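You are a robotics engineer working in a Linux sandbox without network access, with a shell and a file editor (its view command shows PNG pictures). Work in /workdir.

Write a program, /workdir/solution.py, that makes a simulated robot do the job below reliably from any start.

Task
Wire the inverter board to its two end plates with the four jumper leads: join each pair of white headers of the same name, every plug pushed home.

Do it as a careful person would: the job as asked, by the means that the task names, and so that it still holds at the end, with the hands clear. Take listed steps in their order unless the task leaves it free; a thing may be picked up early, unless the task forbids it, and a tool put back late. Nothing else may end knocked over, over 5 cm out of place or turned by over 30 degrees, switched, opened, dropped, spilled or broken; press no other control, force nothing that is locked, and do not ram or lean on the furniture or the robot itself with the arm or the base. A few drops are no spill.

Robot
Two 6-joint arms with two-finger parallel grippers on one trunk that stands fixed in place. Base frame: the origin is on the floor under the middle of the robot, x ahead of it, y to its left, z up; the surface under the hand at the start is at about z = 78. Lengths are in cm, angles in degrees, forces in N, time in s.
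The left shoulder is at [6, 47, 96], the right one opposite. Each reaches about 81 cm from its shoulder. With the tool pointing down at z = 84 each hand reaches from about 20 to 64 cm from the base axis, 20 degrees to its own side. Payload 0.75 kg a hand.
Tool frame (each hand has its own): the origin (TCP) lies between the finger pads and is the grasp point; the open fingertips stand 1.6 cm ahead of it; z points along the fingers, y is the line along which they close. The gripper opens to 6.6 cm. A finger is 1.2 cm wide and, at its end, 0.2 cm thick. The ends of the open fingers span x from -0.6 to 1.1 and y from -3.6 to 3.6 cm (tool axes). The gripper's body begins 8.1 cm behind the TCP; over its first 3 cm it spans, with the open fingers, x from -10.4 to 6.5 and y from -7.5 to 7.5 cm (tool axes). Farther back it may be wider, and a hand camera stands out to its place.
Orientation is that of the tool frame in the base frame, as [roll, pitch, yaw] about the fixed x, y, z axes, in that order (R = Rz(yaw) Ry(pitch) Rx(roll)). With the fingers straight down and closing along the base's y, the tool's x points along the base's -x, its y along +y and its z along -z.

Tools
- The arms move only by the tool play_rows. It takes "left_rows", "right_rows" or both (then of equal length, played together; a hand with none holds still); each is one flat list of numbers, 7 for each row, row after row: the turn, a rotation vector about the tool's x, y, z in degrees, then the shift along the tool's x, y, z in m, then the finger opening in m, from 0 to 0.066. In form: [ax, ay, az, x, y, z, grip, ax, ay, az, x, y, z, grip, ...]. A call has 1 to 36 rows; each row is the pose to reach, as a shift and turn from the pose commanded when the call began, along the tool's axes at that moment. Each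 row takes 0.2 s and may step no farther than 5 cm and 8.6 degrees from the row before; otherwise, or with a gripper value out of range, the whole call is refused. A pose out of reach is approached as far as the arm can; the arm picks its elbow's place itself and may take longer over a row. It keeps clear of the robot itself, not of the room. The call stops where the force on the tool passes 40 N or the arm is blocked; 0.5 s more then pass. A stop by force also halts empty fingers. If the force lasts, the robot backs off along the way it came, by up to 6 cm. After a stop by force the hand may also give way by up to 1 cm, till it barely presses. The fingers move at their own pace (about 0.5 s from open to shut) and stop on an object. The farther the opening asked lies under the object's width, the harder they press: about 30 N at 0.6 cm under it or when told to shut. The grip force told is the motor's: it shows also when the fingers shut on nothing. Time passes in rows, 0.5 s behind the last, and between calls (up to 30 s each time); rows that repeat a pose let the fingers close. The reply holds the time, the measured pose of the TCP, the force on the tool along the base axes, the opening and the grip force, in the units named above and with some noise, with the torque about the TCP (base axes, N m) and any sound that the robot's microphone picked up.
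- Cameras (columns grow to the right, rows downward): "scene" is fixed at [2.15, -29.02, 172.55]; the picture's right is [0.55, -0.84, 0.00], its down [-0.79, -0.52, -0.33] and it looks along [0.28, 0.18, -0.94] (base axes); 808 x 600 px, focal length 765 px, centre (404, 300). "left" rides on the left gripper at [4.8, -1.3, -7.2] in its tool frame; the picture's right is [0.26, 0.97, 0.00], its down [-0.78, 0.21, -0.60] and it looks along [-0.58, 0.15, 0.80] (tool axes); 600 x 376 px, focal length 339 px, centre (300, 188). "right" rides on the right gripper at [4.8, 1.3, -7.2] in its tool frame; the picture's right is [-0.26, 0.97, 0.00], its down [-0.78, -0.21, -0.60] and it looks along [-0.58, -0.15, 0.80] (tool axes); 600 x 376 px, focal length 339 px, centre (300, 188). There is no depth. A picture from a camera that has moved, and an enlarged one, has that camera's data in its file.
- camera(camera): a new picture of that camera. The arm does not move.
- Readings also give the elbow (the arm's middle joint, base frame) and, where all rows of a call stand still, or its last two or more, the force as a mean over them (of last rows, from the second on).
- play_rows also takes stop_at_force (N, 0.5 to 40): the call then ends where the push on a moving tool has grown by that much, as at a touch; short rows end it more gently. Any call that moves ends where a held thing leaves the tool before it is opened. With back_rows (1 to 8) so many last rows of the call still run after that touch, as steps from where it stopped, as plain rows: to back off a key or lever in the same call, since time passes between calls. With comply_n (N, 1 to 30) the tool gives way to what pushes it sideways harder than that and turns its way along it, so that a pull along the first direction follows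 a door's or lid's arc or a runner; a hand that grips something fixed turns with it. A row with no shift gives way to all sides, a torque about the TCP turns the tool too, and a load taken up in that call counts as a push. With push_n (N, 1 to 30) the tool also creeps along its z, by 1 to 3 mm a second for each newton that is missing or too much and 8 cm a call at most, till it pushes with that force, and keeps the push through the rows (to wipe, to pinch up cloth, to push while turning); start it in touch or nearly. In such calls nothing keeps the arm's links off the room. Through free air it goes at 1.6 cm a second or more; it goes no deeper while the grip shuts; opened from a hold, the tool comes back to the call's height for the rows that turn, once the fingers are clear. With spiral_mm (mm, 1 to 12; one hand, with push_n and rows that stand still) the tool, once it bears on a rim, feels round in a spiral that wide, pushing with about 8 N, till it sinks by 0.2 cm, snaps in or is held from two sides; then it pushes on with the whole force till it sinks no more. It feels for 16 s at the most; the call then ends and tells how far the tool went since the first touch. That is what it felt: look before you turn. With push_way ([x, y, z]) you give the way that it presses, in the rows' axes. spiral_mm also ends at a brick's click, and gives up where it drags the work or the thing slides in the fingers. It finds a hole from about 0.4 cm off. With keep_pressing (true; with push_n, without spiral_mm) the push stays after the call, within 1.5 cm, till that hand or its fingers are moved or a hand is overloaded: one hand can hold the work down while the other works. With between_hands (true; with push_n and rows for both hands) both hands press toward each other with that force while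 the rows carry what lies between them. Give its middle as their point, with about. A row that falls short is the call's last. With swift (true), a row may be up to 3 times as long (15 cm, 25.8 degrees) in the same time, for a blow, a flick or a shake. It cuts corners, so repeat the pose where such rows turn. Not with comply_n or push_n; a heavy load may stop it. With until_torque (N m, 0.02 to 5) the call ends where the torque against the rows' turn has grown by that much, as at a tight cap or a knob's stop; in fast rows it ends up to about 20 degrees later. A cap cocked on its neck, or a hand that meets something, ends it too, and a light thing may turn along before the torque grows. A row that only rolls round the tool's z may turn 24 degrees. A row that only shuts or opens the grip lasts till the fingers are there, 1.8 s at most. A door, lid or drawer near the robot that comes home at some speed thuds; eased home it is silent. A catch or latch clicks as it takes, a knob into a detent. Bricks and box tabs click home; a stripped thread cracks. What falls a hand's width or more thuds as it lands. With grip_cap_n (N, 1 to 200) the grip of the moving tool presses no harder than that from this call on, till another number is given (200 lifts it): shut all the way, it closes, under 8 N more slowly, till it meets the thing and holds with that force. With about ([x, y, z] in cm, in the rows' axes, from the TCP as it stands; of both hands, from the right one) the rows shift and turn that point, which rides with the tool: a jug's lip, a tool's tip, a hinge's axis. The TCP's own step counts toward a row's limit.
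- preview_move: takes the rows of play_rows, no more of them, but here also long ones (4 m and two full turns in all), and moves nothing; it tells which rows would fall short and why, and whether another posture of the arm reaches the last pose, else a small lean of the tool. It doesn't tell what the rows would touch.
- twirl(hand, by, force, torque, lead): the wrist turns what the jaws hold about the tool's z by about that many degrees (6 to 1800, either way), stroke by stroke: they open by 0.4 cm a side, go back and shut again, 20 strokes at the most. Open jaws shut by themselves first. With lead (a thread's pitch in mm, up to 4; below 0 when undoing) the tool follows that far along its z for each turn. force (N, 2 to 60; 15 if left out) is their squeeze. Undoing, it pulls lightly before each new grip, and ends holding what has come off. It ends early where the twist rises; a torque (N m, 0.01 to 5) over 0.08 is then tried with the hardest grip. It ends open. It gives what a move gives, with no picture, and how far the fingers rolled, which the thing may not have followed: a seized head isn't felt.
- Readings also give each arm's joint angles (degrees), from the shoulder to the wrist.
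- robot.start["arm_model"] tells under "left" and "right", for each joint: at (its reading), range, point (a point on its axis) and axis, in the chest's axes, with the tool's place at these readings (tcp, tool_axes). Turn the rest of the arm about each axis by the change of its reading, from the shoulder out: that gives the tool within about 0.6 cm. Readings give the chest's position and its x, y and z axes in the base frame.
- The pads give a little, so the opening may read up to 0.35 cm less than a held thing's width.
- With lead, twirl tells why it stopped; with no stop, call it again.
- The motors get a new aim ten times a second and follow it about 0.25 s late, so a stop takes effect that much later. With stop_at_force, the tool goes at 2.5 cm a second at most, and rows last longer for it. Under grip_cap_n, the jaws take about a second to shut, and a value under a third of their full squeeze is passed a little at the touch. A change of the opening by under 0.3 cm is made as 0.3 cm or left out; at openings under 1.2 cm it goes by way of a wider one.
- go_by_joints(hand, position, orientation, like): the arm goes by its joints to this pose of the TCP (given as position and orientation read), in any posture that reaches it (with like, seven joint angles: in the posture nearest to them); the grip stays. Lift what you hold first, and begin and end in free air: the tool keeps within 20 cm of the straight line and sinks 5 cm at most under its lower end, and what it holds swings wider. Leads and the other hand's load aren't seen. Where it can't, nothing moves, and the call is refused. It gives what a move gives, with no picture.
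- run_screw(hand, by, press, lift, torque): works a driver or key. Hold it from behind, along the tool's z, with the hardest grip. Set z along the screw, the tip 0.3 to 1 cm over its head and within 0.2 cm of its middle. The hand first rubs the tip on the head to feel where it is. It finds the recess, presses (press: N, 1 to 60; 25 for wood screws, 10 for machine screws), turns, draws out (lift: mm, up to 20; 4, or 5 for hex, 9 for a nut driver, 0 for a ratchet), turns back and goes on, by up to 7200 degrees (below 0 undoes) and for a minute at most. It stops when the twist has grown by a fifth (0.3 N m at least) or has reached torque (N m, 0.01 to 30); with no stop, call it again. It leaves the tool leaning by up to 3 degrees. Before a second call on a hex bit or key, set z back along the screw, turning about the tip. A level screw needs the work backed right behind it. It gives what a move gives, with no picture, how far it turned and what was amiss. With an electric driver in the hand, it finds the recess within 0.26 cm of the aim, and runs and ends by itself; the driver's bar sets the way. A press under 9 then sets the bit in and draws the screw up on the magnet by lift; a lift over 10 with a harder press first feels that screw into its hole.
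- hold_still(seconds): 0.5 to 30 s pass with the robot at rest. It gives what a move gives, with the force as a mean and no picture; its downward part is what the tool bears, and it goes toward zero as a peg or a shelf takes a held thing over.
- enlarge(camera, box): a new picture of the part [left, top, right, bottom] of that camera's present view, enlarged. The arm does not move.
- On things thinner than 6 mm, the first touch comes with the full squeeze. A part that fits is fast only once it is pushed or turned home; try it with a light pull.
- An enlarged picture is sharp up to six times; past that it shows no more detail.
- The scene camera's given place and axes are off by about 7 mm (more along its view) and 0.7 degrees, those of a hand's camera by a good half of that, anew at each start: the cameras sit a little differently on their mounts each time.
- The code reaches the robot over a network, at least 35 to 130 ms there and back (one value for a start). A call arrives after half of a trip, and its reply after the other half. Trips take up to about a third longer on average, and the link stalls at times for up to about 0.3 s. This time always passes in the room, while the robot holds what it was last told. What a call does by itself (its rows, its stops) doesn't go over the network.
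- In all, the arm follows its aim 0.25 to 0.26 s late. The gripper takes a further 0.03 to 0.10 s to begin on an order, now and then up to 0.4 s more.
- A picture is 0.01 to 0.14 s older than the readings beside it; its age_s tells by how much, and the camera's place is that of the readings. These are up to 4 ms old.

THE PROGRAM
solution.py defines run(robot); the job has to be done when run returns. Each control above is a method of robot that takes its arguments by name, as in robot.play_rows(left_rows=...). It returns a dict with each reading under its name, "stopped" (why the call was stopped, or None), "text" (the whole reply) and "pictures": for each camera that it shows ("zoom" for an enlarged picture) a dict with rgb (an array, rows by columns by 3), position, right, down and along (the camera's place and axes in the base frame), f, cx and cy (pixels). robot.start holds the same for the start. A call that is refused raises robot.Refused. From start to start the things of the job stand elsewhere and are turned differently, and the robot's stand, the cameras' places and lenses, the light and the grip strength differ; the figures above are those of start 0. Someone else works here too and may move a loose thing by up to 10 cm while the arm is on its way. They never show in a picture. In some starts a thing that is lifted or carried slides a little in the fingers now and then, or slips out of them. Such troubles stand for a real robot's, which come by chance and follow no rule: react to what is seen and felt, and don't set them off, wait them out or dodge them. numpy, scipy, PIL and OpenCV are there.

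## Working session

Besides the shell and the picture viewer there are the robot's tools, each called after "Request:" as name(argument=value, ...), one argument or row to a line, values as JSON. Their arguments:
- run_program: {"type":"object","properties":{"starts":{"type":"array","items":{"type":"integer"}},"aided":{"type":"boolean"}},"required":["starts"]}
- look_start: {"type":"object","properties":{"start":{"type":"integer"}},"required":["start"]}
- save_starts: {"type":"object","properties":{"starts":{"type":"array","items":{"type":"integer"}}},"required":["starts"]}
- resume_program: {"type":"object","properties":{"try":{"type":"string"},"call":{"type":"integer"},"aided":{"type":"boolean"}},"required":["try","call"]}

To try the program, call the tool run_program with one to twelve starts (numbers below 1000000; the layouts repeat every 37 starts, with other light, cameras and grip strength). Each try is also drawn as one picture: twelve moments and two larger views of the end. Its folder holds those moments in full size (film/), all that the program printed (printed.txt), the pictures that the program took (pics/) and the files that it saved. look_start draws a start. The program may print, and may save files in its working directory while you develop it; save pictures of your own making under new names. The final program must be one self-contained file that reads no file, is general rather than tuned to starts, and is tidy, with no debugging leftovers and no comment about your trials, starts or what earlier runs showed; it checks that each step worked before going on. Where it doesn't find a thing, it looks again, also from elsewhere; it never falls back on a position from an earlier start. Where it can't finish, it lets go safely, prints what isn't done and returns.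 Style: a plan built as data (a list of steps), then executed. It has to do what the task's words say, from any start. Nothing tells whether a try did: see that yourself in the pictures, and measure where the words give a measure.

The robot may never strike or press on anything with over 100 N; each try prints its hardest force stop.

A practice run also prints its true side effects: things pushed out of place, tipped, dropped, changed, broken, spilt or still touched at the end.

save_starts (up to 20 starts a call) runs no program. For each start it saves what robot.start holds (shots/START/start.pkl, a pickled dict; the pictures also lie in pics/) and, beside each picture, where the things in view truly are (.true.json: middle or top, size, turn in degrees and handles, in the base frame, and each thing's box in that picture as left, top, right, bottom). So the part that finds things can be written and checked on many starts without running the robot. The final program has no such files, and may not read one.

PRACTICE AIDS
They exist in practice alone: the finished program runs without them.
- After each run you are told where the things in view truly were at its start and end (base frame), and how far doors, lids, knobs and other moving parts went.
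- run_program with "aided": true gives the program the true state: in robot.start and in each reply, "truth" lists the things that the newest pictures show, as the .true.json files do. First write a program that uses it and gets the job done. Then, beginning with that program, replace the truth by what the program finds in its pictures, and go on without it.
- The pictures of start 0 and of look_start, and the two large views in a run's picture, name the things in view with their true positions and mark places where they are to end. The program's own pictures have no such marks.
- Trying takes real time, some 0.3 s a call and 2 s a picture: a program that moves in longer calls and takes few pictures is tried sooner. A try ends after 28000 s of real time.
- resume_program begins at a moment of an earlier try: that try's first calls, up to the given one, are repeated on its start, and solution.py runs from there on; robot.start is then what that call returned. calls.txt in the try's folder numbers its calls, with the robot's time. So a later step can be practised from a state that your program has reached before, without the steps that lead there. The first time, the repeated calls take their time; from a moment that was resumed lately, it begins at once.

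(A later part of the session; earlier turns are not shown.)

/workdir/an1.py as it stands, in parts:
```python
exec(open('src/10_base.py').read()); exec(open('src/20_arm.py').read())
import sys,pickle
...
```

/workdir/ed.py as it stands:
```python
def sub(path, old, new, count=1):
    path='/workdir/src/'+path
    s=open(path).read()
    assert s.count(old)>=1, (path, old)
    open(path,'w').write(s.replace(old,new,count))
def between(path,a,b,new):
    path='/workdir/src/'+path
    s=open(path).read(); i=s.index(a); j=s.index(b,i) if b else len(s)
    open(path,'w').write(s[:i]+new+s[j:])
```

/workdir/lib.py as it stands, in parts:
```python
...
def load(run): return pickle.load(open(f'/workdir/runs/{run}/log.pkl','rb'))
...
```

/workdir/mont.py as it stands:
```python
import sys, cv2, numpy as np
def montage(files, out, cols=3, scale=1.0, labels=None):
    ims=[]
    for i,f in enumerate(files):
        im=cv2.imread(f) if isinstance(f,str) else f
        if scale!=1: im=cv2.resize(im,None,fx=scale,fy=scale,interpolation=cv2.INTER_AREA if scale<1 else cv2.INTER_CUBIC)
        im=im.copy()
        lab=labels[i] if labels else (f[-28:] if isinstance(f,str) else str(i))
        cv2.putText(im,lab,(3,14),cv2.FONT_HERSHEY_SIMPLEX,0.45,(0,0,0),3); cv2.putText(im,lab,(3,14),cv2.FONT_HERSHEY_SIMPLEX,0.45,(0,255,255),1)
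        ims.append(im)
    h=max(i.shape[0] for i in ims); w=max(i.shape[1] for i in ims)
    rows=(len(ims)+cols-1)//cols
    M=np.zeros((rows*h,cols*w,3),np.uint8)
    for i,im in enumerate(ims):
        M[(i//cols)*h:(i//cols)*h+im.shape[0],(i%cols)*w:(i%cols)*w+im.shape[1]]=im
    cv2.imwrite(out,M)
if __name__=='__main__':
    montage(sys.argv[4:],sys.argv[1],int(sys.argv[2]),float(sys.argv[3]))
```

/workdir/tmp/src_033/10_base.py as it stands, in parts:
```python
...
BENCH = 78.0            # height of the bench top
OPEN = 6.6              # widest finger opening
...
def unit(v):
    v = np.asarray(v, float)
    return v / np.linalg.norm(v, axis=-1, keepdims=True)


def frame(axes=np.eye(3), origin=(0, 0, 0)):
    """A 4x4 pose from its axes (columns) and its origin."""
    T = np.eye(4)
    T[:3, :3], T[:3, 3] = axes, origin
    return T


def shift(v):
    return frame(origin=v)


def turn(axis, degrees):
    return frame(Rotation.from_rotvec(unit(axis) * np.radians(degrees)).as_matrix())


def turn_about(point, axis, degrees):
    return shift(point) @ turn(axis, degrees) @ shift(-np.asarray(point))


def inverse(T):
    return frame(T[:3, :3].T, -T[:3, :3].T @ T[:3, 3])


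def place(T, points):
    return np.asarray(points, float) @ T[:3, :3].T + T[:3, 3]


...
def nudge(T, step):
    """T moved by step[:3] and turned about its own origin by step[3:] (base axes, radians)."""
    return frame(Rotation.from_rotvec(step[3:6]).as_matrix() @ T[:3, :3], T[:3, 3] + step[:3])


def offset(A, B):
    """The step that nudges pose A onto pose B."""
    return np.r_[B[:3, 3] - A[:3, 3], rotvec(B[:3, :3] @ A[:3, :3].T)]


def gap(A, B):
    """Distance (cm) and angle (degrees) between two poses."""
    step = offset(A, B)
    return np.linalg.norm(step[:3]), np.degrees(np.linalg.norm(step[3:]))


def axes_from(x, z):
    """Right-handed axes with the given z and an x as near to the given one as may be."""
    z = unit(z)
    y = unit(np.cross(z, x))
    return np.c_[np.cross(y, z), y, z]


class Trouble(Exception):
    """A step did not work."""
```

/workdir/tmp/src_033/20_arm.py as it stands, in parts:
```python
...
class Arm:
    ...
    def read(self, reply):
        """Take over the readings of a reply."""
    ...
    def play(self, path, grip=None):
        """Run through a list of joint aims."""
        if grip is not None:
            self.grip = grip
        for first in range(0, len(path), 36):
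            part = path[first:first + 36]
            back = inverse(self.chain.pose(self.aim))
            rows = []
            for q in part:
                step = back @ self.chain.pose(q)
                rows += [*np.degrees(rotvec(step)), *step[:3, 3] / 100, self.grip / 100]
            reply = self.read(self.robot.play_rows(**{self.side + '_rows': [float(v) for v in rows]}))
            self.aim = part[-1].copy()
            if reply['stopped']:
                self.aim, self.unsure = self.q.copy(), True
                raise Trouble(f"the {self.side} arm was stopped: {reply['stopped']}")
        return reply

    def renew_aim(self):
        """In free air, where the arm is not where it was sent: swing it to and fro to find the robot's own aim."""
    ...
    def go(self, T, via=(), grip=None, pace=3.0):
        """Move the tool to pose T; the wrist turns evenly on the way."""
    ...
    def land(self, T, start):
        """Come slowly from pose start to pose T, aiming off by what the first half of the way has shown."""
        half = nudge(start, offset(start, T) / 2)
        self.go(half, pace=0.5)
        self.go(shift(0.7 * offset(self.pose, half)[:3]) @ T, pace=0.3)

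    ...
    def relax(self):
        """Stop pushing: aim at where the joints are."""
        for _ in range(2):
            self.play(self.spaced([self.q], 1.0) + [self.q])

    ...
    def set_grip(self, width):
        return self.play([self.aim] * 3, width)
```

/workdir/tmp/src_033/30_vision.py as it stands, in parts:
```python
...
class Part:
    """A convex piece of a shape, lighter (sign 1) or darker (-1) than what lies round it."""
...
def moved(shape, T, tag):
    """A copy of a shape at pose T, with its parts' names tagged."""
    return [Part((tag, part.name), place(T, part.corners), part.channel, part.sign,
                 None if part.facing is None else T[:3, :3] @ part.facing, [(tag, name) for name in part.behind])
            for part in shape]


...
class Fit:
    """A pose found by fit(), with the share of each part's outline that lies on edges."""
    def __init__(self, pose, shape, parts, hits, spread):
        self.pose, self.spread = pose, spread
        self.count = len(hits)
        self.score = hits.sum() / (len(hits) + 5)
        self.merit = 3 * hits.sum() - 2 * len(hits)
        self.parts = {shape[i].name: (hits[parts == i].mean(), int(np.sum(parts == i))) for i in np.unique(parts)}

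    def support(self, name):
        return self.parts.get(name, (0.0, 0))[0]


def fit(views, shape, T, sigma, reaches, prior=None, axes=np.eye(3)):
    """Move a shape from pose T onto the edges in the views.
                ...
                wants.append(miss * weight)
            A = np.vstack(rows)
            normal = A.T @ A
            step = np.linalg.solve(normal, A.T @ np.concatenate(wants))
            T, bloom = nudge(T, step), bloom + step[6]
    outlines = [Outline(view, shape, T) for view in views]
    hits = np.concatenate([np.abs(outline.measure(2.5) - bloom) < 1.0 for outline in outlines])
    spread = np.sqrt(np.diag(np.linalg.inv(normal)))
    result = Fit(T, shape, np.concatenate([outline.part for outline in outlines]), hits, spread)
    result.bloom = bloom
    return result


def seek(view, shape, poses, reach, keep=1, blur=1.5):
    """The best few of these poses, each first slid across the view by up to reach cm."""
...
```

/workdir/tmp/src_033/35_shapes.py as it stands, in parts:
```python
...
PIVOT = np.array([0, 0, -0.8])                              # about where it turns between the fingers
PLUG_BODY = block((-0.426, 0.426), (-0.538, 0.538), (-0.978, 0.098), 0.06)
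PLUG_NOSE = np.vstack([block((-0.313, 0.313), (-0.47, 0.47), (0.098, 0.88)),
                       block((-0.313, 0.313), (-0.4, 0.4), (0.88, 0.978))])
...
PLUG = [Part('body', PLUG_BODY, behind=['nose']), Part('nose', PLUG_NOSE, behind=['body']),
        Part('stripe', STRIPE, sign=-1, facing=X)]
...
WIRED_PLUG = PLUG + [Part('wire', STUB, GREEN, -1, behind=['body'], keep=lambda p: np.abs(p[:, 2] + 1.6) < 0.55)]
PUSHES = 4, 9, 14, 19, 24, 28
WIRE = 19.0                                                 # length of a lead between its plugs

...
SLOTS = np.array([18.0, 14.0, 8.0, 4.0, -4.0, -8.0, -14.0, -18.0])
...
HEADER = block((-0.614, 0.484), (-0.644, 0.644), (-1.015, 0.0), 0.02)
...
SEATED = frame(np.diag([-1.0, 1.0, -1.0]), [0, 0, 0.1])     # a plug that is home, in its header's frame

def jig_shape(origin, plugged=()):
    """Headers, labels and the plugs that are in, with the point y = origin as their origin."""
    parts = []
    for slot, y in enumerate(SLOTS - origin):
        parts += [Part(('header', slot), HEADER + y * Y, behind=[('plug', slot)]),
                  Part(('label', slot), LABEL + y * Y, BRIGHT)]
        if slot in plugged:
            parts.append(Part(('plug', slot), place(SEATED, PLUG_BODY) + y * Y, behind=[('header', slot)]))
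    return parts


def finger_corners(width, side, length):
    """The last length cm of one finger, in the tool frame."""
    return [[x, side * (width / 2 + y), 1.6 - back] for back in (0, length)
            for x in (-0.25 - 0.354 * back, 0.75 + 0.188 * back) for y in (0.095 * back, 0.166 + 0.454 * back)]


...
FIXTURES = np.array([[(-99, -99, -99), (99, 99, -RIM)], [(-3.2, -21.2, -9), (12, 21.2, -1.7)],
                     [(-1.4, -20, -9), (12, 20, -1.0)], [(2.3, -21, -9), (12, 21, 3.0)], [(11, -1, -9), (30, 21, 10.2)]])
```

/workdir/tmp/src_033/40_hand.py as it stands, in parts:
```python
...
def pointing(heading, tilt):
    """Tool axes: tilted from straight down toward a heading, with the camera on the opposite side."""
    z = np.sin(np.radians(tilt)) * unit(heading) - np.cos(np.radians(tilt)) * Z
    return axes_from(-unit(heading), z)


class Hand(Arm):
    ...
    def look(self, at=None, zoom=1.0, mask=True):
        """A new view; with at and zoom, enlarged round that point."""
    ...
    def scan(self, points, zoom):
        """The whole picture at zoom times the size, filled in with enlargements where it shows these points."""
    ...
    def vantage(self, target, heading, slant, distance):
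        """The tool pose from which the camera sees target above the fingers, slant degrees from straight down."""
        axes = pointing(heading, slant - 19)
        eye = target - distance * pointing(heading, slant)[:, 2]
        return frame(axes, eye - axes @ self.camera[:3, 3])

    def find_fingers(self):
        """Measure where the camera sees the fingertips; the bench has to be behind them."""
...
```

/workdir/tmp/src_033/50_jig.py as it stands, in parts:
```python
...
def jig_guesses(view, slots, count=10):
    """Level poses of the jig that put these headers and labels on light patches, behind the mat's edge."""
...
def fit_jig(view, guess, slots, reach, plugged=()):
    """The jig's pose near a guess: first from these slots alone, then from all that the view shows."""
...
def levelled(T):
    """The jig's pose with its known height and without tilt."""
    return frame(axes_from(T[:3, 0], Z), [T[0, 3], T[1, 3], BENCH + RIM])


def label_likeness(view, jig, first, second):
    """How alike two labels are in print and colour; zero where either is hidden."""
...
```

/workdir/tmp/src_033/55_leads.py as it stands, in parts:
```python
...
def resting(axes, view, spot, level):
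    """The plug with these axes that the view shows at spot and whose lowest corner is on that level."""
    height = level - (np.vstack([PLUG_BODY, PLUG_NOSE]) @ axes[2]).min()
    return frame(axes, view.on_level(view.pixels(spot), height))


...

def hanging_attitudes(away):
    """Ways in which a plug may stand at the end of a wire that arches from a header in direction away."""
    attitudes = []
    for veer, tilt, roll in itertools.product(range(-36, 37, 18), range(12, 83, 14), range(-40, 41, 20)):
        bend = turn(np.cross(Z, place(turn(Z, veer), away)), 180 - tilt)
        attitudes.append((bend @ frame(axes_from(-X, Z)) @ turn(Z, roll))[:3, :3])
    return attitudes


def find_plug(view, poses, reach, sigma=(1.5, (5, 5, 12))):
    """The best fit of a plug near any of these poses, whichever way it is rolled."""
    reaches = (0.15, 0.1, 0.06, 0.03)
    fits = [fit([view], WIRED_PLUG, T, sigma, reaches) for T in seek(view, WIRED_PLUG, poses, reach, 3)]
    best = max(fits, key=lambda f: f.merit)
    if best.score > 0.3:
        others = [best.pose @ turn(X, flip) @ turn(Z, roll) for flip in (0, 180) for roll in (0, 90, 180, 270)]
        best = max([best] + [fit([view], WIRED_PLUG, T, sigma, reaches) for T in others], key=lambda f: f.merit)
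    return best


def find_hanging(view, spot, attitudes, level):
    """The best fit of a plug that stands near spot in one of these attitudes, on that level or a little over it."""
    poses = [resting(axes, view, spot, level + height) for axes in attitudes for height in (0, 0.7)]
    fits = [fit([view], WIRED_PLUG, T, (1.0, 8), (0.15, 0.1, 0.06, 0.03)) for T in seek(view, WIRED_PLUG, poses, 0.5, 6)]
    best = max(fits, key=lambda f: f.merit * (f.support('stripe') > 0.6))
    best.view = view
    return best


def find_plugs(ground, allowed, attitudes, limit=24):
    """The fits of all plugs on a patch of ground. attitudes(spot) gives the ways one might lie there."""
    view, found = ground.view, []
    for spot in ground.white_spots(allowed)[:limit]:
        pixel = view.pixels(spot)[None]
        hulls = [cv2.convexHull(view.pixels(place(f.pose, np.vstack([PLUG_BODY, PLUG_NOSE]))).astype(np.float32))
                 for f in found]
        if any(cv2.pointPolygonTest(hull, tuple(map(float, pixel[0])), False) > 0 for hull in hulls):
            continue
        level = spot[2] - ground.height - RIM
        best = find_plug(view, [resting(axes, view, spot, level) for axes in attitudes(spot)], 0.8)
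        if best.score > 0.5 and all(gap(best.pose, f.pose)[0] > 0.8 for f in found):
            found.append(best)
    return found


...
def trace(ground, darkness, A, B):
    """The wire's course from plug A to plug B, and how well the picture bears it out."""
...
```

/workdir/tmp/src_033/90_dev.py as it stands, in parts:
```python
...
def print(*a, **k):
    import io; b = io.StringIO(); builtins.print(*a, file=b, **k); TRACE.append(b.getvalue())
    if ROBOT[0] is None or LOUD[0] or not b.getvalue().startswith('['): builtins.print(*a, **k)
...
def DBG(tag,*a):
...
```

View /workdir/tmp/m1.png

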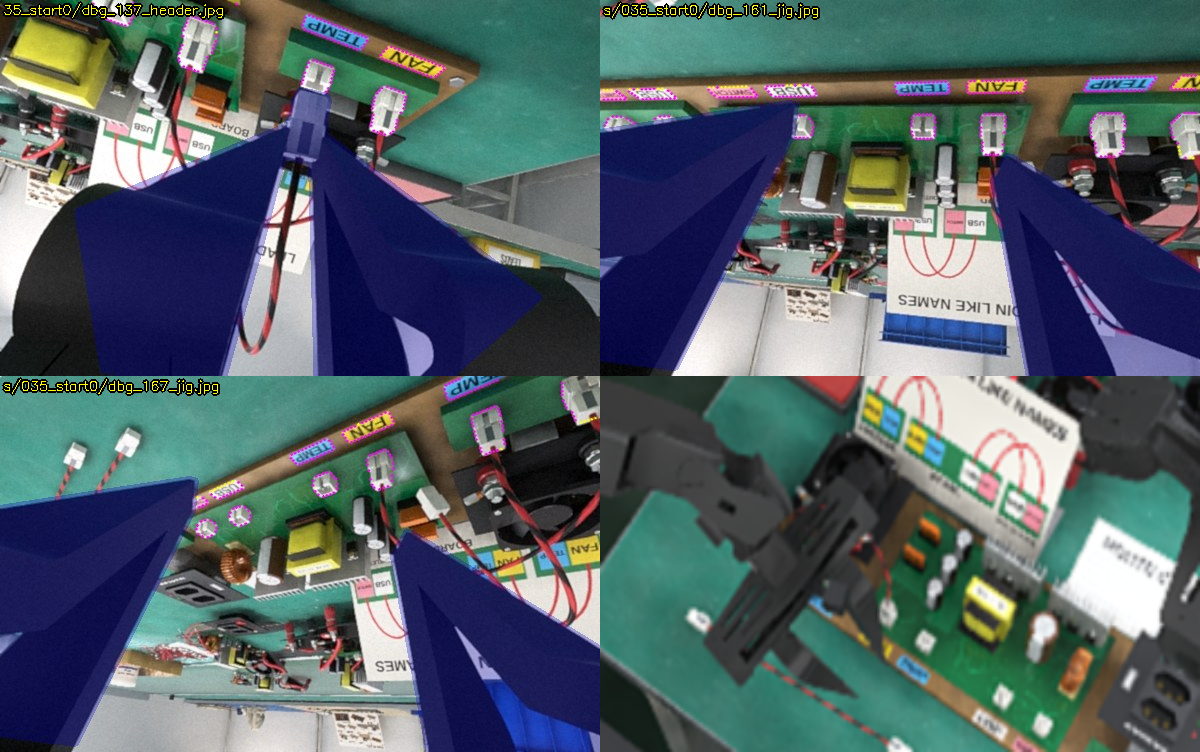

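```bash
cd /workdir && grep "options" runs/035_start7/trace.txt | sed 's/array//g' | cut -c1-200 | head -3; python3 mont.py tmp/m1.png 1 0.9 runs/035_start7/dbg_{086,337}_leads.jpg runs/035_start8/dbg_{073,230}_leads.jpg; grep "^\[2[3-9][0-9]\]" runs/035_start8/trace.txt | cut -c1-120 | head -24
```

```text
[24] options [(0.61, ([-9.68, 24.82])), (1.22, ([-13.22,   4.28])), (0.73, ([-6.45, 24.76])), (1.49, ([-6.02,  3.98]))]
[86] options [(2.27, ([-3.72,  5.41])), (1.53, ([-9.6, 25.1])), (1.17, ([-6.45, 24.76])), (1.89, ([-5.98,  4.  ]))]
[337] options [(1.13, ([-10.18,  -9.22])), (0.55, ([ -7.52, -29.81])), (0.53, ([ -2.24, -28.19])), (1.31, ([-6.95, -7.98]))]
[230] jig 0.93 [49.42 -2.35 82.58  3.63  1.63 -2.34]
[230] leads 2 [(array([-5., -1.]), 2, 0.74, 0)]
[230] options [(1.94, array([-4.92,  9.65])), (3.12, array([ -5.27, -11.11]))]
[230] grasp 1.05 40 0
[233] plug 0.91 [ 1.32 -0.18  1.07  0.92  2.21  2.88]
[233] grasp 0.35 40 0
[235] plug 0.90 [ 0.03 -0.06 -0.03  0.4  -0.32 -0.05]
[238] plug 0.92 [-0.04 -0.07 -0.03  0.06 -0.03  0.1 ]
[238] landed [ 0.69  0.57 -0.09]
[240] plug 0.92 [ 0.03 -0.    0.01  0.    0.01 -0.01]
[240] landed [ 0.62  0.6  -0.06]
[242] plug 0.91 [-0.    0.01 -0.    0.01  0.06 -0.01]
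[242] landed [0.61 0.6  0.03]
[244] plug 0.92 [ 0.01  0.02 -0.01 -0.01 -0.09 -0.  ]
[244] landed [0.57 0.59 0.04]
[244] TROUBLE the fingers do not get round the plug
[256] jig 0.97 [49.36 -2.31 82.63  3.66  1.65 -2.34]
[256] jig 0.97 [49.36 -2.31 82.62  3.67  1.66 -2.33]
[256] TROUBLE the jig was not found
[265] jig 0.86 [46.58 -2.73 79.35  1.34  1.21 -2.66]
[265] leads 4 [(array([-5., -0.]), 2, 0.7, 0)]
[265] options [(inf, array([-4.88, 10.16])), (inf, array([ -5.25, -10.62]))]
[265] grasp inf 26 0
[265] TROUBLE the plug is out of reach
```

View /workdir/tmp/m1.png

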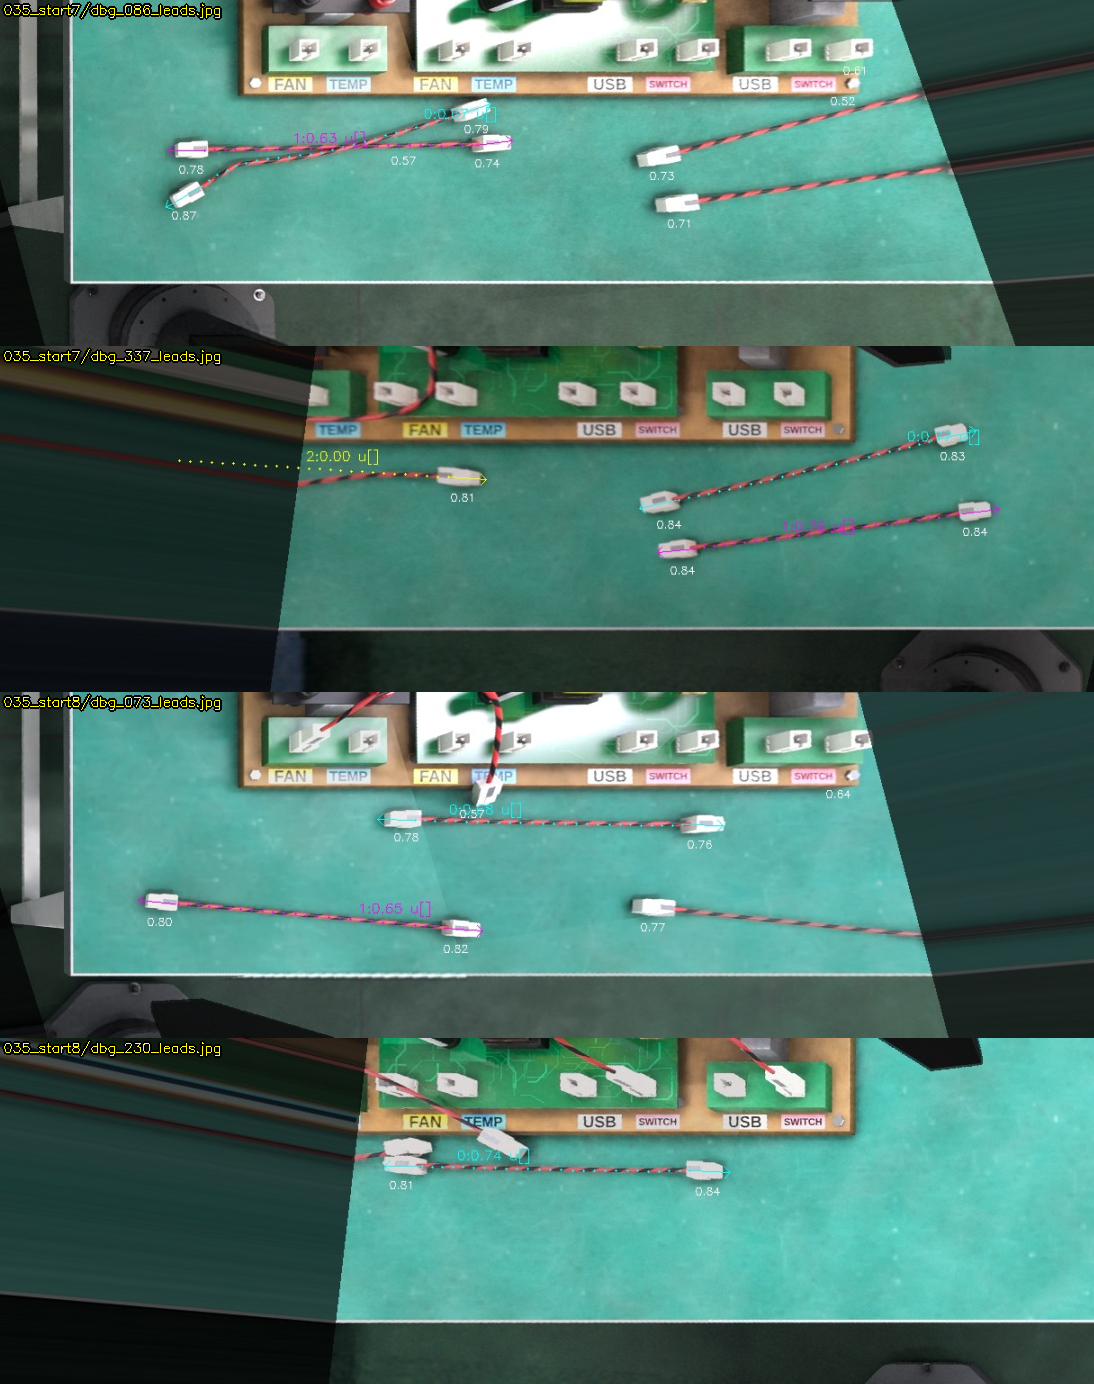

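```bash
cd /workdir && grep -h "pushed\|\] tip\|seat" runs/035_start1/trace.txt | awk -F'[][]' '$2+0>=120 && $2+0<=160' | cut -c1-140; python3 - <<'E'
import json
for n in (5,8):
    print([t['centre'] for t in json.load(open(f'/workdir/shots/{n}/pics/000_scene.true.json'))['things'] if t['name']=='jumper lead'])
E
grep -h "\] seat" runs/035_*/trace.txt | awk '{print $3}' | sort | tr '\n' ' '
```

```text
[131] tip [-0.31 -0.03  0.5 ] [-5.57  9.12  0.86] 0.92 53 [-5.8  9.1  2.4]
[133] tip [-0.21 -0.12  0.03] [-5.09  9.11  0.55] 0.94 53 [-2.2  3.7  6.8]
[136] tip [-0.05 -0.   -0.23] [-5.04  9.44  0.44] 0.94 52 [-7.1 10.7  9.3]
[138] tip [-0.02  0.   -0.34] [0.53 0.21 0.71] 0.95 52 [-0.7  1.7  5. ]
[139] pushed 4 False
[140] tip [ 0.05  0.01 -0.52] [ 1.71 -0.52  0.17] 0.95 52 [-1.  -3.8 13.3]
[141] pushed 9 True
[142] tip [ 0.01  0.   -0.74] [-0.23  0.08  0.53] 0.92 52 [  4.2 -10.    7.2]
[147] seat 0.83 [-0.06 -0.03 -0.01 -0.36  2.12  0.3 ] 0.1 [0.73 0.83 0.79 0.72 0.66 0.62 0.51 0.5  0.47 0.49]
[[40.3, 8.4, 78.2], [43.8, -16.3, 78.2], [44.3, 13.1, 78.2], [45.9, 0.9, 78.2]]
[[37.3, 13.4, 78.2], [36.8, -20.7, 78.2], [41.3, 11.9, 78.2], [43.8, -3.5, 78.2]]
0.75 0.79 0.81 0.83 0.83 0.84 0.86 0.86 0.87 0.89 0.90 0.90 0.90 0.90 0.90 0.91 0.92 0.92 0.92 0.93 0.93 0.93 0.94 0.94 0.94 0.94 0.95 0.95 0.95 0.95 0.95 0.95 0.95 0.96 0.96 
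```

```bash
cd /workdir && python3 - <<'E'
import re,glob,numpy as np
np.set_printoptions(precision=2,suppress=True,linewidth=200)
for f in sorted(glob.glob('runs/03[35]_*/trace.txt')):
    L=open(f).read().split('\n'); n=0
    for i,l in enumerate(L):
        if '] ends' in l:
            n+=1
            if '] grasp' in L[i+1]:
                v=np.array(re.findall(r'-?\d+\.\d*',l.split('ends')[1]),float)
                corr=[x for x in L[i+1:i+4] if '] plug' in x][0]
                print(f[5:15],l.split(']')[0],n,'z',v[3:6],'x',v[6:9],v[9],v[10:13],corr.split('plug')[1][:48]); n=0
E
python3 mont.py tmp/m1.png 3 0.7 runs/035_start0/dbg_0{67,73,79}_ends.jpg runs/033_start4/dbg_1{34,35,40}_ends.jpg
```

```text
033_start0 [67 1 z [-0.41 -0.58 -0.7 ] x [-0.91  0.24  0.33] 0.91 [-3.88  4.67 -1.53]  0.81 [ 0.31 -0.19  0.22  1.23  0.42  0.47]
033_start0 [155 1 z [-0.34 -0.56 -0.75] x [-0.94  0.17  0.3 ] 0.94 [-3.46  0.95 -1.51]  0.85 [ 0.26 -0.2   0.18  1.32  0.54  0.27]
033_start0 [235 1 z [-0.43  0.54 -0.72] x [-0.9  -0.18  0.4 ] 0.92 [-3.24 -4.53 -1.47]  0.86 [-0.99  0.22 -1.58  1.19 -4.13 -0.71]
033_start0 [334 1 z [-0.33  0.44 -0.84] x [-0.94 -0.14  0.3 ] 0.9 [-3.33 -1.4  -1.51]  0.91 [-0.36  0.8  -0.6   0.52  4.15 -1.21]
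033_start1 [65 1 z [-0.38 -0.63 -0.68] x [-0.92  0.16  0.36] 0.85 [-3.11  4.48 -1.46]  0.83 [ 0.08 -0.88  0.57  2.95 -0.55  1.86]
033_start1 [189 1 z [-0.38  0.56 -0.73] x [-0.92 -0.12  0.38] 0.9 [-3.08 -4.68 -1.49]  0.86 [ 0.58 -0.63 -0.03 -0.75 -1.21  1.  ]
033_start4 [140 5 z [-0.26  0.49 -0.83] x [-0.96 -0.1   0.25] 0.73 [-3.41 -4.24 -1.26]  0.85 [-0.5   0.71  0.82 -0.77  8.02 -4.51]
033_start4 [235 1 z [-0.13  0.48 -0.87] x [-0.99 -0.07  0.12] 0.74 [-3.07 -0.54 -1.55]  0.91 [-0.46  0.67 -0.08  2.75 10.75 -3.37]
033_start5 [73 1 z [-0.33 -0.66 -0.67] x [-0.94  0.17  0.29] 0.87 [-3.7   4.4  -1.56]  0.85 [ 1.75 -1.72  0.75  5.01  4.69  1.16]
033_start5 [167 1 z [-0.27 -0.65 -0.71] x [-0.95  0.09  0.29] 0.86 [-3.69  0.58 -1.46]  0.85 [ 1.82 -0.39  1.02  4.3   9.12  1.24]
033_start5 [248 1 z [-0.17  0.5  -0.85] x [-0.98  0.01  0.2 ] 0.75 [-3.23 -4.82 -1.58]  0.87 [ 0.28 -0.33 -0.2   1.82 13.4  -0.18]
035_start0 [79 9 z [-0.16 -0.61 -0.78] x [-0.99  0.07  0.15] 0.71 [-3.98  5.   -1.4 ]  0.73 [ 0.1   0.01  0.24 -0.11  9.75  0.14]
035_start0 [260 25 z [-0.41  0.58 -0.71] x [-0.91 -0.22  0.35] 0.88 [-3.38 -4.27 -1.44]  0.84 [-0.88 -0.02 -1.39  1.85 -3.95 -0.95]
035_start0 [286 1 z [-0.39  0.6  -0.7 ] x [-0.92 -0.23  0.32] 0.92 [-3.28 -4.16 -1.49]  0.89 [-0.89 -0.02 -1.34  1.86 -3.53 -0.7 ]
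035_start0 [406 1 z [-0.35  0.56 -0.75] x [-0.94 -0.21  0.28] 0.94 [-3.31 -0.46 -1.49]  0.91 [-0.6  -0.18 -1.1   1.97 -2.62 -0.63]
035_start1 [109 1 z [-0.32 -0.66 -0.68] x [-0.93  0.1   0.34] 0.81 [-3.28  4.21 -1.37]  0.83 [ 0.12 -0.55  0.64  3.69  6.35  1.41]
035_start1 [198 1 z [-0.45 -0.57 -0.68] x [-0.89  0.25  0.39] 0.89 [-4.02  0.95 -1.31]  0.91 [-0.36 -0.94  0.26  3.87 -2.3   1.  ]
035_start1 [308 1 z [-0.38  0.58 -0.72] x [-0.92 -0.11  0.39] 0.89 [-3.17 -4.6  -1.42]  0.86 [ 0.65 -0.59  0.22 -0.22 -0.75  0.86]
035_start1 [392 1 z [-0.31  0.57 -0.76] x [-0.95 -0.12  0.3 ] 0.96 [-2.97 -0.78 -1.43]  0.88 [ 0.48 -0.57  0.06 -0.77 -0.98  1.39]
035_start4 [125 9 z [-0.45  0.51 -0.74] x [-0.89 -0.2   0.4 ] 0.73 [-3.29 -4.48 -1.45]  0.84 [-0.22  0.84  0.87  3.34 -0.39 -2.16]
035_start4 [234 1 z [-0.12  0.49 -0.86] x [-0.99 -0.04  0.12] 0.75 [-3.18 -0.58 -1.57]  0.91 [ 0.65  0.09  0.43  1.94 13.35 -3.73]
035_start5 [93 1 z [-0.4  -0.64 -0.65] x [-0.91  0.21  0.36] 0.91 [-4.2   4.69 -1.56]  0.88 [ 1.61 -1.81  1.14  4.82  2.67  3.68]
035_start5 [200 1 z [-0.36 -0.65 -0.67] x [-0.93  0.18  0.32] 0.95 [-3.84  0.54 -1.58]  0.93 [ 1.81 -0.89  1.25  4.29  4.25  0.95]
035_start5 [317 1 z [-0.39  0.54 -0.74] x [-0.91 -0.13  0.39] 0.91 [-3.22 -4.38 -1.59]  0.80 [ 1.28 -0.02  1.49  2.31  1.63 -0.93]
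035_start7 [129 1 z [-0.25 -0.75 -0.61] x [-0.96  0.11  0.26] 0.93 [-1.73  3.06 -0.85]  0.92 [-0.26  0.77 -0.28 -1.45 -0.84 -0.11]
035_start7 [162 1 z [-0.25 -0.76 -0.6 ] x [-0.96  0.1   0.28] 0.92 [-1.71  2.98 -0.85]  0.93 [-0.28  0.83 -0.33 -1.56 -1.29  0.2 ]
035_start7 [382 1 z [-0.41  0.58 -0.71] x [-0.91 -0.22  0.35] 0.9 [-4.1  -4.72 -1.53]  0.91 [ 0.76  0.57  0.34 -0.2   0.43 -0.76]
035_start7 [468 1 z [-0.33  0.58 -0.75] x [-0.93 -0.06  0.37] 0.93 [-3.1  -0.65 -1.55]  0.87 [ 0.51  0.09  0.07 -0.24  0.62 -0.17]
035_start8 [184 1 z [-0.42  0.65 -0.64] x [-0.87 -0.1   0.48] 0.87 [-3.35 -4.18 -1.59]  0.78 [ 1.29  0.94  0.84 -2.81  2.41 -1.42]
```

View /workdir/tmp/m1.png

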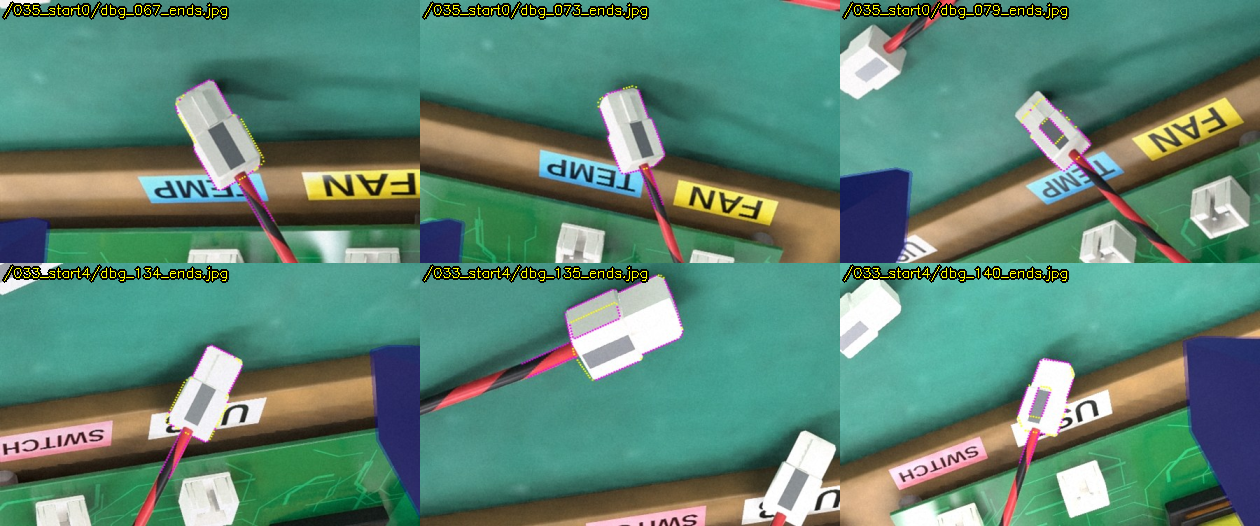

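```bash
cd /workdir && cat > e3.py <<'E'
from ed import *
# ---- base, arm
sub('10_base.py','''    """A step did not work."""
''','''    """A step did not work."""


class Stopped(Trouble):
    """A move was cut short."""


class Astray(Trouble):
    """The free plug of a lead that is in at one end cannot be taken where it is."""


class Covered(Trouble):
    """A lead has to wait for one that lies on it."""
''')
sub('20_arm.py','''raise Trouble(f"the {self.side} arm was stopped: {reply['stopped']}")''','''raise Stopped(f'the {self.side} arm was stopped')''')
sub('20_arm.py','''        return self.play([self.aim] * 3, width)''','''        """Move the fingers; where they meet something fixed, the hand gives way and they go on."""
        for _ in range(2):
            try:
                return self.play([self.aim] * 3, width)
            except Stopped:
                pass
        return self.play([self.aim] * 3, width)''')
# ---- shapes
sub('35_shapes.py',"PUSHES = 4, 9, 14, 19, 24, 28\n","")
sub('35_shapes.py','''

def jig_shape(''','''SOCKET = place(inverse(SEATED), HEADER)                     # the header round such a plug, in the plug's frame
SEATED_PLUG = [Part('body', PLUG_BODY, behind=['header']), Part('header', SOCKET, behind=['body']), PLUG[2]]


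def jig_shape(''')
# ---- leads
between('55_leads.py','def hanging_attitudes(','def find_plug(','''def standing_attitudes(view, spot, toward):
    """Ways, with the stripe in view, in which a plug may stand at the end of a wire that arches toward +y or -y."""
    usual = frame(axes_from([-0.92, -0.15 * toward, 0.35], [-0.35, 0.58 * toward, -0.72]))
    poses = [usual @ turn(X, a) @ turn(Y, b) @ turn(Z, c)
             for a, b, c in itertools.product(range(-36, 37, 12), range(-30, 31, 15), range(-36, 37, 18))]
    return [T[:3, :3] for T in poses if T[:3, 0] @ unit(view.eye - spot) > 0.4]


''')
between('55_leads.py','def find_hanging(','def find_plugs(','''def find_standing(view, spot, toward, level):
    """The best fit of a plug that stands near spot, on that level or a little over it."""
    poses = [resting(axes, view, spot, level + height) for axes in standing_attitudes(view, spot, toward) for height in (0, 0.7)]
    fits = [fit([view], WIRED_PLUG, T, (1.0, 8), (0.15, 0.1, 0.06, 0.03)) for T in seek(view, WIRED_PLUG, poses, 0.5, 8)]
    best = max(fits, key=lambda f: f.merit * (f.support('stripe') > 0.6), default=None)
    return best and fit([view], WIRED_PLUG, best.pose, (1.0, 8), (0.1, 0.06, 0.03, 0.02))


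''')
E
python3 e3.py
cat > src/70_station.py <<'E'


# ---------------------------------------------------------------- one hand's work

def grasp(lean, depth=0.0):
    """The tool's pose in a plug's frame: on the body's sides, leaning from the key side toward the wire."""
    axes = axes_from(X + Z, [-np.cos(np.radians(lean)), 0, np.sin(np.radians(lean))])
    tips = [-depth, 0, -0.26 - 0.5 * np.cos(np.radians(lean))]
    return frame(axes, tips - axes @ [0.25, 0, 1.6])


def eased(plug, degrees):
    """A plug's pose turned about its body so that the line of the grip is nearer to level by so much."""
    y = plug[:3, 1] * np.sign(plug[2, 1] + 1e-9)
    return turn_about(place(plug, -0.5 * Z), np.cross(Z, y), min(degrees, np.degrees(np.arcsin(y[2])))) @ plug


def lies_flat(plug):
    return abs(plug[2, 2]) < 0.35


def lowest(plug):
    return place(plug, np.vstack([PLUG_BODY, PLUG_NOSE]))[:, 2].min()


def side_slots(sign):
    return [slot for slot, y in enumerate(SLOTS) if y * sign > 0]


class Station:
    """One hand and the four headers on its side. Poses are as this hand reads them."""

    def __init__(self, hand, plugged, arches):
        self.hand = hand
        self.plugged = plugged  # the slots that have a plug in them, on both sides
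        self.arches = arches    # the pairs of slots that are joined, on both sides
        self.slots = side_slots(hand.sign)
        self.pairs = []         # the slots to be joined, the end plate's first
        self.jig = None
        self.held = None        # the held plug's pose in the tool frame
        self.origin = None      # the poses of the tool and of that plug when it was taken
        self.target = None      # the pose of the header that it is to go into
        self.least_lean = None  # the flattest that the tool may lie there

    # ---- getting about

    def header(self, slot):
        return self.jig @ shift(SLOTS[slot] * Y)

    def spare(self, slot, lean):
        """Degrees to spare in the joints on the way to a header with a plug that is held at this lean."""
        header = self.header(slot)
        return min(self.hand.reach(header @ SEATED @ grasp(lean)),
                   self.hand.reach(header @ shift([-4, 0, 4]) @ SEATED @ grasp(lean + 9)))

    def obstacles(self):
        """Boxes in the jig's frame round what stands fast, and round the wires, which give way."""
        headers = [[(-0.7, y - 0.7, -9), (0.6, y + 0.7, 1.2 * (slot in self.plugged))] for slot, y in enumerate(SLOTS)]
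        wires = [[(-0.5, SLOTS[max(pair)], -9), (2.0, SLOTS[min(pair)], 8.5)] for pair in self.arches]
        wires += [[(-0.2, SLOTS[slot] - 0.2, -9), (0.2, SLOTS[slot] + 0.2, 5.0)] for slot in self.plugged]
        return np.vstack([FIXTURES, headers]), np.array([FIXTURES[0], *wires])

    def travel(self, T, grip=None):
        """Go to pose T by a way that keeps clear of the jig and of the wires that stand on it."""
        hand = self.hand
        ends = [place(pose, hand.TIP) for pose in (hand.pose, T)]
        front = np.inf if self.jig is None else self.jig[0, 3] - 7
        drawn = [np.array([min(p[0], front) if p[2] < BENCH + 15 else p[0], p[1], p[2]]) for p in ends]
        high = [np.array([p[0], p[1], max(p[2], BENCH + 15)]) for p in drawn]
        hand.go(T, [drawn[0], *high, drawn[1]], grip)
        hand.renew_aim()

    def overlook(self, x, y):
        return frame(pointing(-self.hand.sign * Y, -5), [x, y, BENCH + 26])

    def stand_by(self, ahead=-11.5, aside=36):
        """Go high up and to the side, from where the camera sees along the jig's front."""
        sign = self.hand.sign
        x, y = (41, 30 * sign) if self.jig is None else place(self.jig, [ahead, aside * sign, 0])[:2]
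        self.travel(self.overlook(x, y), OPEN)

    def back_off(self):
        """Put down what is held and draw the hand back from whatever it is at."""
        hand = self.hand
        self.put_back()
        if place(hand.pose, hand.TIP)[2] < BENCH + 6:
            self.let_go()

    def withdraw(self):
        for _ in range(3):
            try:
                self.back_off()
                return self.stand_by()
            except Trouble as trouble:
                print(f'{self.hand.side} hand, drawing back: {trouble}')

    # ---- the jig

    def search_jig(self, view):
        fits = [fit_jig(view, guess, self.slots, 0.8, self.plugged) for guess in jig_guesses(view, self.slots)]
        best = max(fits, key=lambda f: (len(f.slots), f.score), default=None)
        if best:
            DBG('jig', view, jig_shape(0, self.plugged), best, best.pose)
        return best.pose if best and len(best.slots) >= 6 and best.score > 0.5 else None

    def find_jig(self):
        hand = self.hand
        everywhere = np.array(list(itertools.product(range(30, 64, 2), range(-44, 44, 2), [BENCH])))
        for x, y in ((41, 30), (48, 26), (33, 26), (41, 42), (44, 16)):
            self.travel(self.overlook(x, y * hand.sign), OPEN)
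            found = self.search_jig(hand.scan(everywhere, 2))
            if found is not None:
                self.jig = levelled(found)
                return
        raise Trouble('the jig was not found')

    def face_headers(self, veer, slant):
        """A near view of this side's headers and labels, and the jig's pose in it or None."""
        hand = self.hand
        middle = SLOTS[self.slots].mean() * Y
        self.travel(hand.vantage(place(self.jig, middle), place(turn(Z, veer * hand.sign), X), slant, 21), OPEN)
        view = hand.scan(place(self.jig, np.outer(np.linspace(1, 21, 11) * hand.sign, Y) - X), 2)
        found = fit_jig(view, self.jig, self.slots, 3.0, self.plugged)
        DBG('face', view, jig_shape(0, self.plugged), found, found.pose)
        if len(set(found.slots) & set(self.slots)) < 3:
            return view, None
        self.jig = levelled(found.pose @ shift(middle)) @ shift(-middle)
        return view, found.pose

    def read_labels(self):
        """Pair each header of the end plate with the board's header of the same name."""
        outer, inner, *board = sorted(self.slots, key=lambda slot: -abs(SLOTS[slot]))
        choices = [[(outer, board[0]), (inner, board[1])], [(outer, board[1]), (inner, board[0])]]
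        votes = np.zeros(2)
        for veer, slant in FACINGS:
            view, jig = self.face_headers(veer, slant)
            if jig is not None:
                votes += [sum(label_likeness(view, jig, *pair) for pair in choice) for choice in choices]
            DBG('votes', votes)
            if np.ptp(votes) > 0.8:
                self.pairs = choices[votes.argmax()]
                return
        raise Trouble('the labels could not be read')
E
sed -i 's/^def grasp(lean, depth=0.0):/FACINGS = (0, 43), (-20, 35), (20, 50), (0, 25)     # veer and slant of the near looks at the headers\nPUSHES = 4, 9, 14, 19, 24, 28                       # forces that a plug is pushed home with, in turn\n\n\n&/' src/70_station.py
cat > src/72_take.py <<'E'

    # ---- taking a plug

    def plan_grasp(self, plug, opening, slot=None):
        """The best way to take a plug, so that it can go into a slot if one is given: cost, lean and easing."""
        hand, (fast, wires), to_jig = self.hand, self.obstacles(), inverse(self.jig)
        fingertips = np.vstack([finger_corners(opening, side, 1.0) for side in (1, -1)])
        flat, options = lies_flat(plug), []
        leans = (15, 0, -18, 30) if slot is None else (42, 44, 38, 33, 26) if flat else (48, 41, 55, 62, 70)
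        for lean in leans:
            spare_there = room_there = 99
            if slot is not None:
                spare_there = self.spare(slot, lean)
                room_there = hand.room(to_jig @ self.header(slot) @ SEATED @ grasp(lean), FIXTURES)
            for easing in (0,) if flat else (0, 8, 16, 24):
                T = eased(plug, easing) @ grasp(lean)
                spare = min(hand.reach(T), hand.reach(T @ shift(-4.5 * Z)))
                room = min(hand.room(to_jig @ T, fast), room_there)
                low = 0 if flat else place(T, fingertips)[:, 2].min() - lowest(plug) - 0.35
                cost = (abs(lean - leans[0]) / 25 + (easing / 16) ** 2 + (min(low, 0) / 0.2) ** 2
                        + 2 * max(0, 1.6 - room) ** 2 + 0.5 * max(0, 1 - hand.room(to_jig @ T, wires)) ** 2
                        + (max(0, 22 - spare) / 12) ** 2 + (max(0, 15 - spare_there) / 12) ** 2)
                options.append((cost if min(spare, spare_there) > 2 and room > 0 else np.inf, lean, easing))
        return min(options)

    def see_plug(self, plug, shape, reach, neighbours=()):
        """Find a plug again near where it was; other plugs near it help to tell it from them."""
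        hand, wide = self.hand, reach > 1
        view = hand.look(plug[:3, 3], 1.5 if wide else 4.0)
        ray, starts = unit(plug[:3, 3] - view.eye), [plug]
        if wide:
            group = shape + [part for n, T in enumerate(neighbours) for part in moved(WIRED_PLUG, inverse(plug) @ T, n)]
            starts = [nudge(plug, np.r_[ray * depth, ray * np.radians(roll)]) for depth in (-1.3, 0, 1.3) for roll in (-8, 0, 8)]
            starts, reach = seek(view, group, starts, reach, 2), 0.4
        starts = [nudge(T, np.r_[ray * depth, ray * np.radians(roll)]) for T in starts
                  for depth in (-0.5, 0, 0.5) for roll in (-6, 0, 6)]
        fits = [fit([view], shape, T, (1, 8), (0.15, 0.1, 0.06, 0.03, 0.02)) for T in seek(view, shape, starts, reach, 3)]
        best = max(fits, key=lambda f: f.merit)
        DBG('plug', view, shape, best, inverse(plug) @ best.pose)
        if best.score > 0.6 and best.support('stripe', 1.0) > 0.5:
            return best.pose
        if wide:
            raise Trouble('the plug is not where it was seen')
        return self.see_plug(plug, shape, 2.0)

    def see_held(self):
        """Measure how the plug sits in the fingers."""
        hand = self.hand
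        self.feel_held()
        view = hand.look(place(hand.pose @ self.held, -0.1 * Z), 4.0)
        plug = view.tool @ self.held
        for pitches in ((0,), (-45, -30, -15, 0, 15, 30, 45)):
            starts = [plug @ turn_about(PIVOT, Y, pitch) for pitch in pitches]
            fits = [fit([view], PLUG, T, (0.3, (5, 10, 5)), (0.12, 0.08, 0.05, 0.03, 0.02), axes=plug[:3, :3])
                    for T in seek(view, PLUG, starts, 0.8, 3)]
            best = max(fits, key=lambda f: f.merit)
            DBG('held', view, PLUG, best, inverse(plug) @ best.pose)
            if best.score > 0.55 and best.support('stripe') > 0.6:
                self.held = inverse(view.tool) @ best.pose
                return
        raise Trouble('the plug in the fingers cannot be made out')

    def feel_held(self):
        if self.hand.width < 0.55:
            self.held = None
            raise Trouble('the plug is not in the fingers')

    def take(self, plug, opening, slot=None, shape=WIRED_PLUG, neighbours=()):
        """Grip a plug; gives the pose that it was seen in last."""
        hand = self.hand

        def planned():
            cost, lean, easing = self.plan_grasp(plug, opening, slot)
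            DBG('grasp', cost, lean, easing)
            if cost == np.inf:
                raise Trouble('the plug is out of reach')
            return lean, easing

        def tool(back):
            depth = 0.33 - 0.5 * abs(np.sin(np.radians(lean))) if lies_flat(plug) else 0.12
            return eased(plug, easing) @ grasp(lean, depth) @ inverse(hand.fingers) @ shift(-back * Z)

        lean, easing = planned()
        self.travel(tool(4.5), 3.0)
        if np.allclose(hand.fingers, np.eye(4)):
            hand.find_fingers()
        plug = self.see_plug(plug, shape, 3.2, neighbours)
        lean, easing = planned()
        for _ in range(4):
            hand.go(tool(2.2), grip=opening, pace=1.0)
            plug, before = self.see_plug(plug, shape, 0.7), plug
            if gap(plug, before)[0] < 0.35:
                break
        hand.land(tool(0), tool(2.2))
        for tries in range(4):
            plug = self.see_plug(plug, shape, 0.5)
            miss = offset(hand.pose, tool(0))[:3]
            excess = np.abs(miss @ plug[:3, :3]) / [0.17, 0.35, 0.2]
            DBG('landed', -miss @ plug[:3, :3])
            if excess.max() < (1 if tries < 3 else 2):
                break
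            if tries == 3 or excess[1] > 2:
                raise Trouble('the fingers do not get round the plug')
            hand.go(shift(0.5 * tries * miss) @ tool(0), pace=0.2)
        self.held, self.origin = inverse(hand.pose) @ eased(plug, easing), (hand.pose, plug)
        hand.set_grip(0.0)
        DBG('grip', hand.width, hand.reply[hand.side + '_grasp_force'])
        self.feel_held()
        return plug

    def carry(self, T, via=(), pace=1.0):
        """Move with the plug in the fingers."""
        self.hand.go(T, via, pace=pace)
        self.feel_held()

    def let_go(self):
        hand = self.hand
        hand.relax()
        hand.set_grip(max(2.0, min(hand.width, 3.0)))
        self.held = None
        hand.go(hand.pose @ shift(-2.5 * Z), pace=1.0)

    def put_back(self):
        """Put the held plug down where it was taken; a loose lead is drawn out straight on the way."""
        hand = self.hand
        try:
            if self.held is not None and hand.width > 0.55:
                tool, plug = self.origin
                tool = shift((max(lowest(plug) - lowest(tool @ self.held), 0) + 0.1) * Z) @ tool
                here, there = place(hand.pose, hand.TIP), place(tool, hand.TIP)
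                via = [here + 2 * Z, [min(here[0], self.jig[0, 3] - 5), here[1], here[2] + 3], there + 3 * Z]
                hand.relax()
                if lies_flat(plug):
                    self.carry(shift(9 * (Z - plug[:3, 2])) @ tool, [*via[:2], via[1] + 8 * Z], pace=2.0)
                    via = [there + 1.5 * Z - 2 * plug[:3, 2]]
                self.carry(tool, via, pace=1.5)
                self.let_go()
        finally:
            self.held = None
E
python3 - <<'E'
from ed import *
sub('30_vision.py','''    def support(self, name):
        return self.parts.get(name, (0.0, 0))[0]''','''    def support(self, name, unseen=0.0):
        return self.parts.get(name, unseen)''')
sub('30_vision.py',"{shape[i].name: (hits[parts == i].mean(), int(np.sum(parts == i))) for i in np.unique(parts)}","{shape[i].name: hits[parts == i].mean() for i in np.unique(parts)}")
sub('30_vision.py','''    result = Fit(T, shape, np.concatenate([outline.part for outline in outlines]), hits, spread)
    result.bloom = bloom
    return result''','''    return Fit(T, shape, np.concatenate([outline.part for outline in outlines]), hits, spread)''')
E
```

```text
(no output)
```

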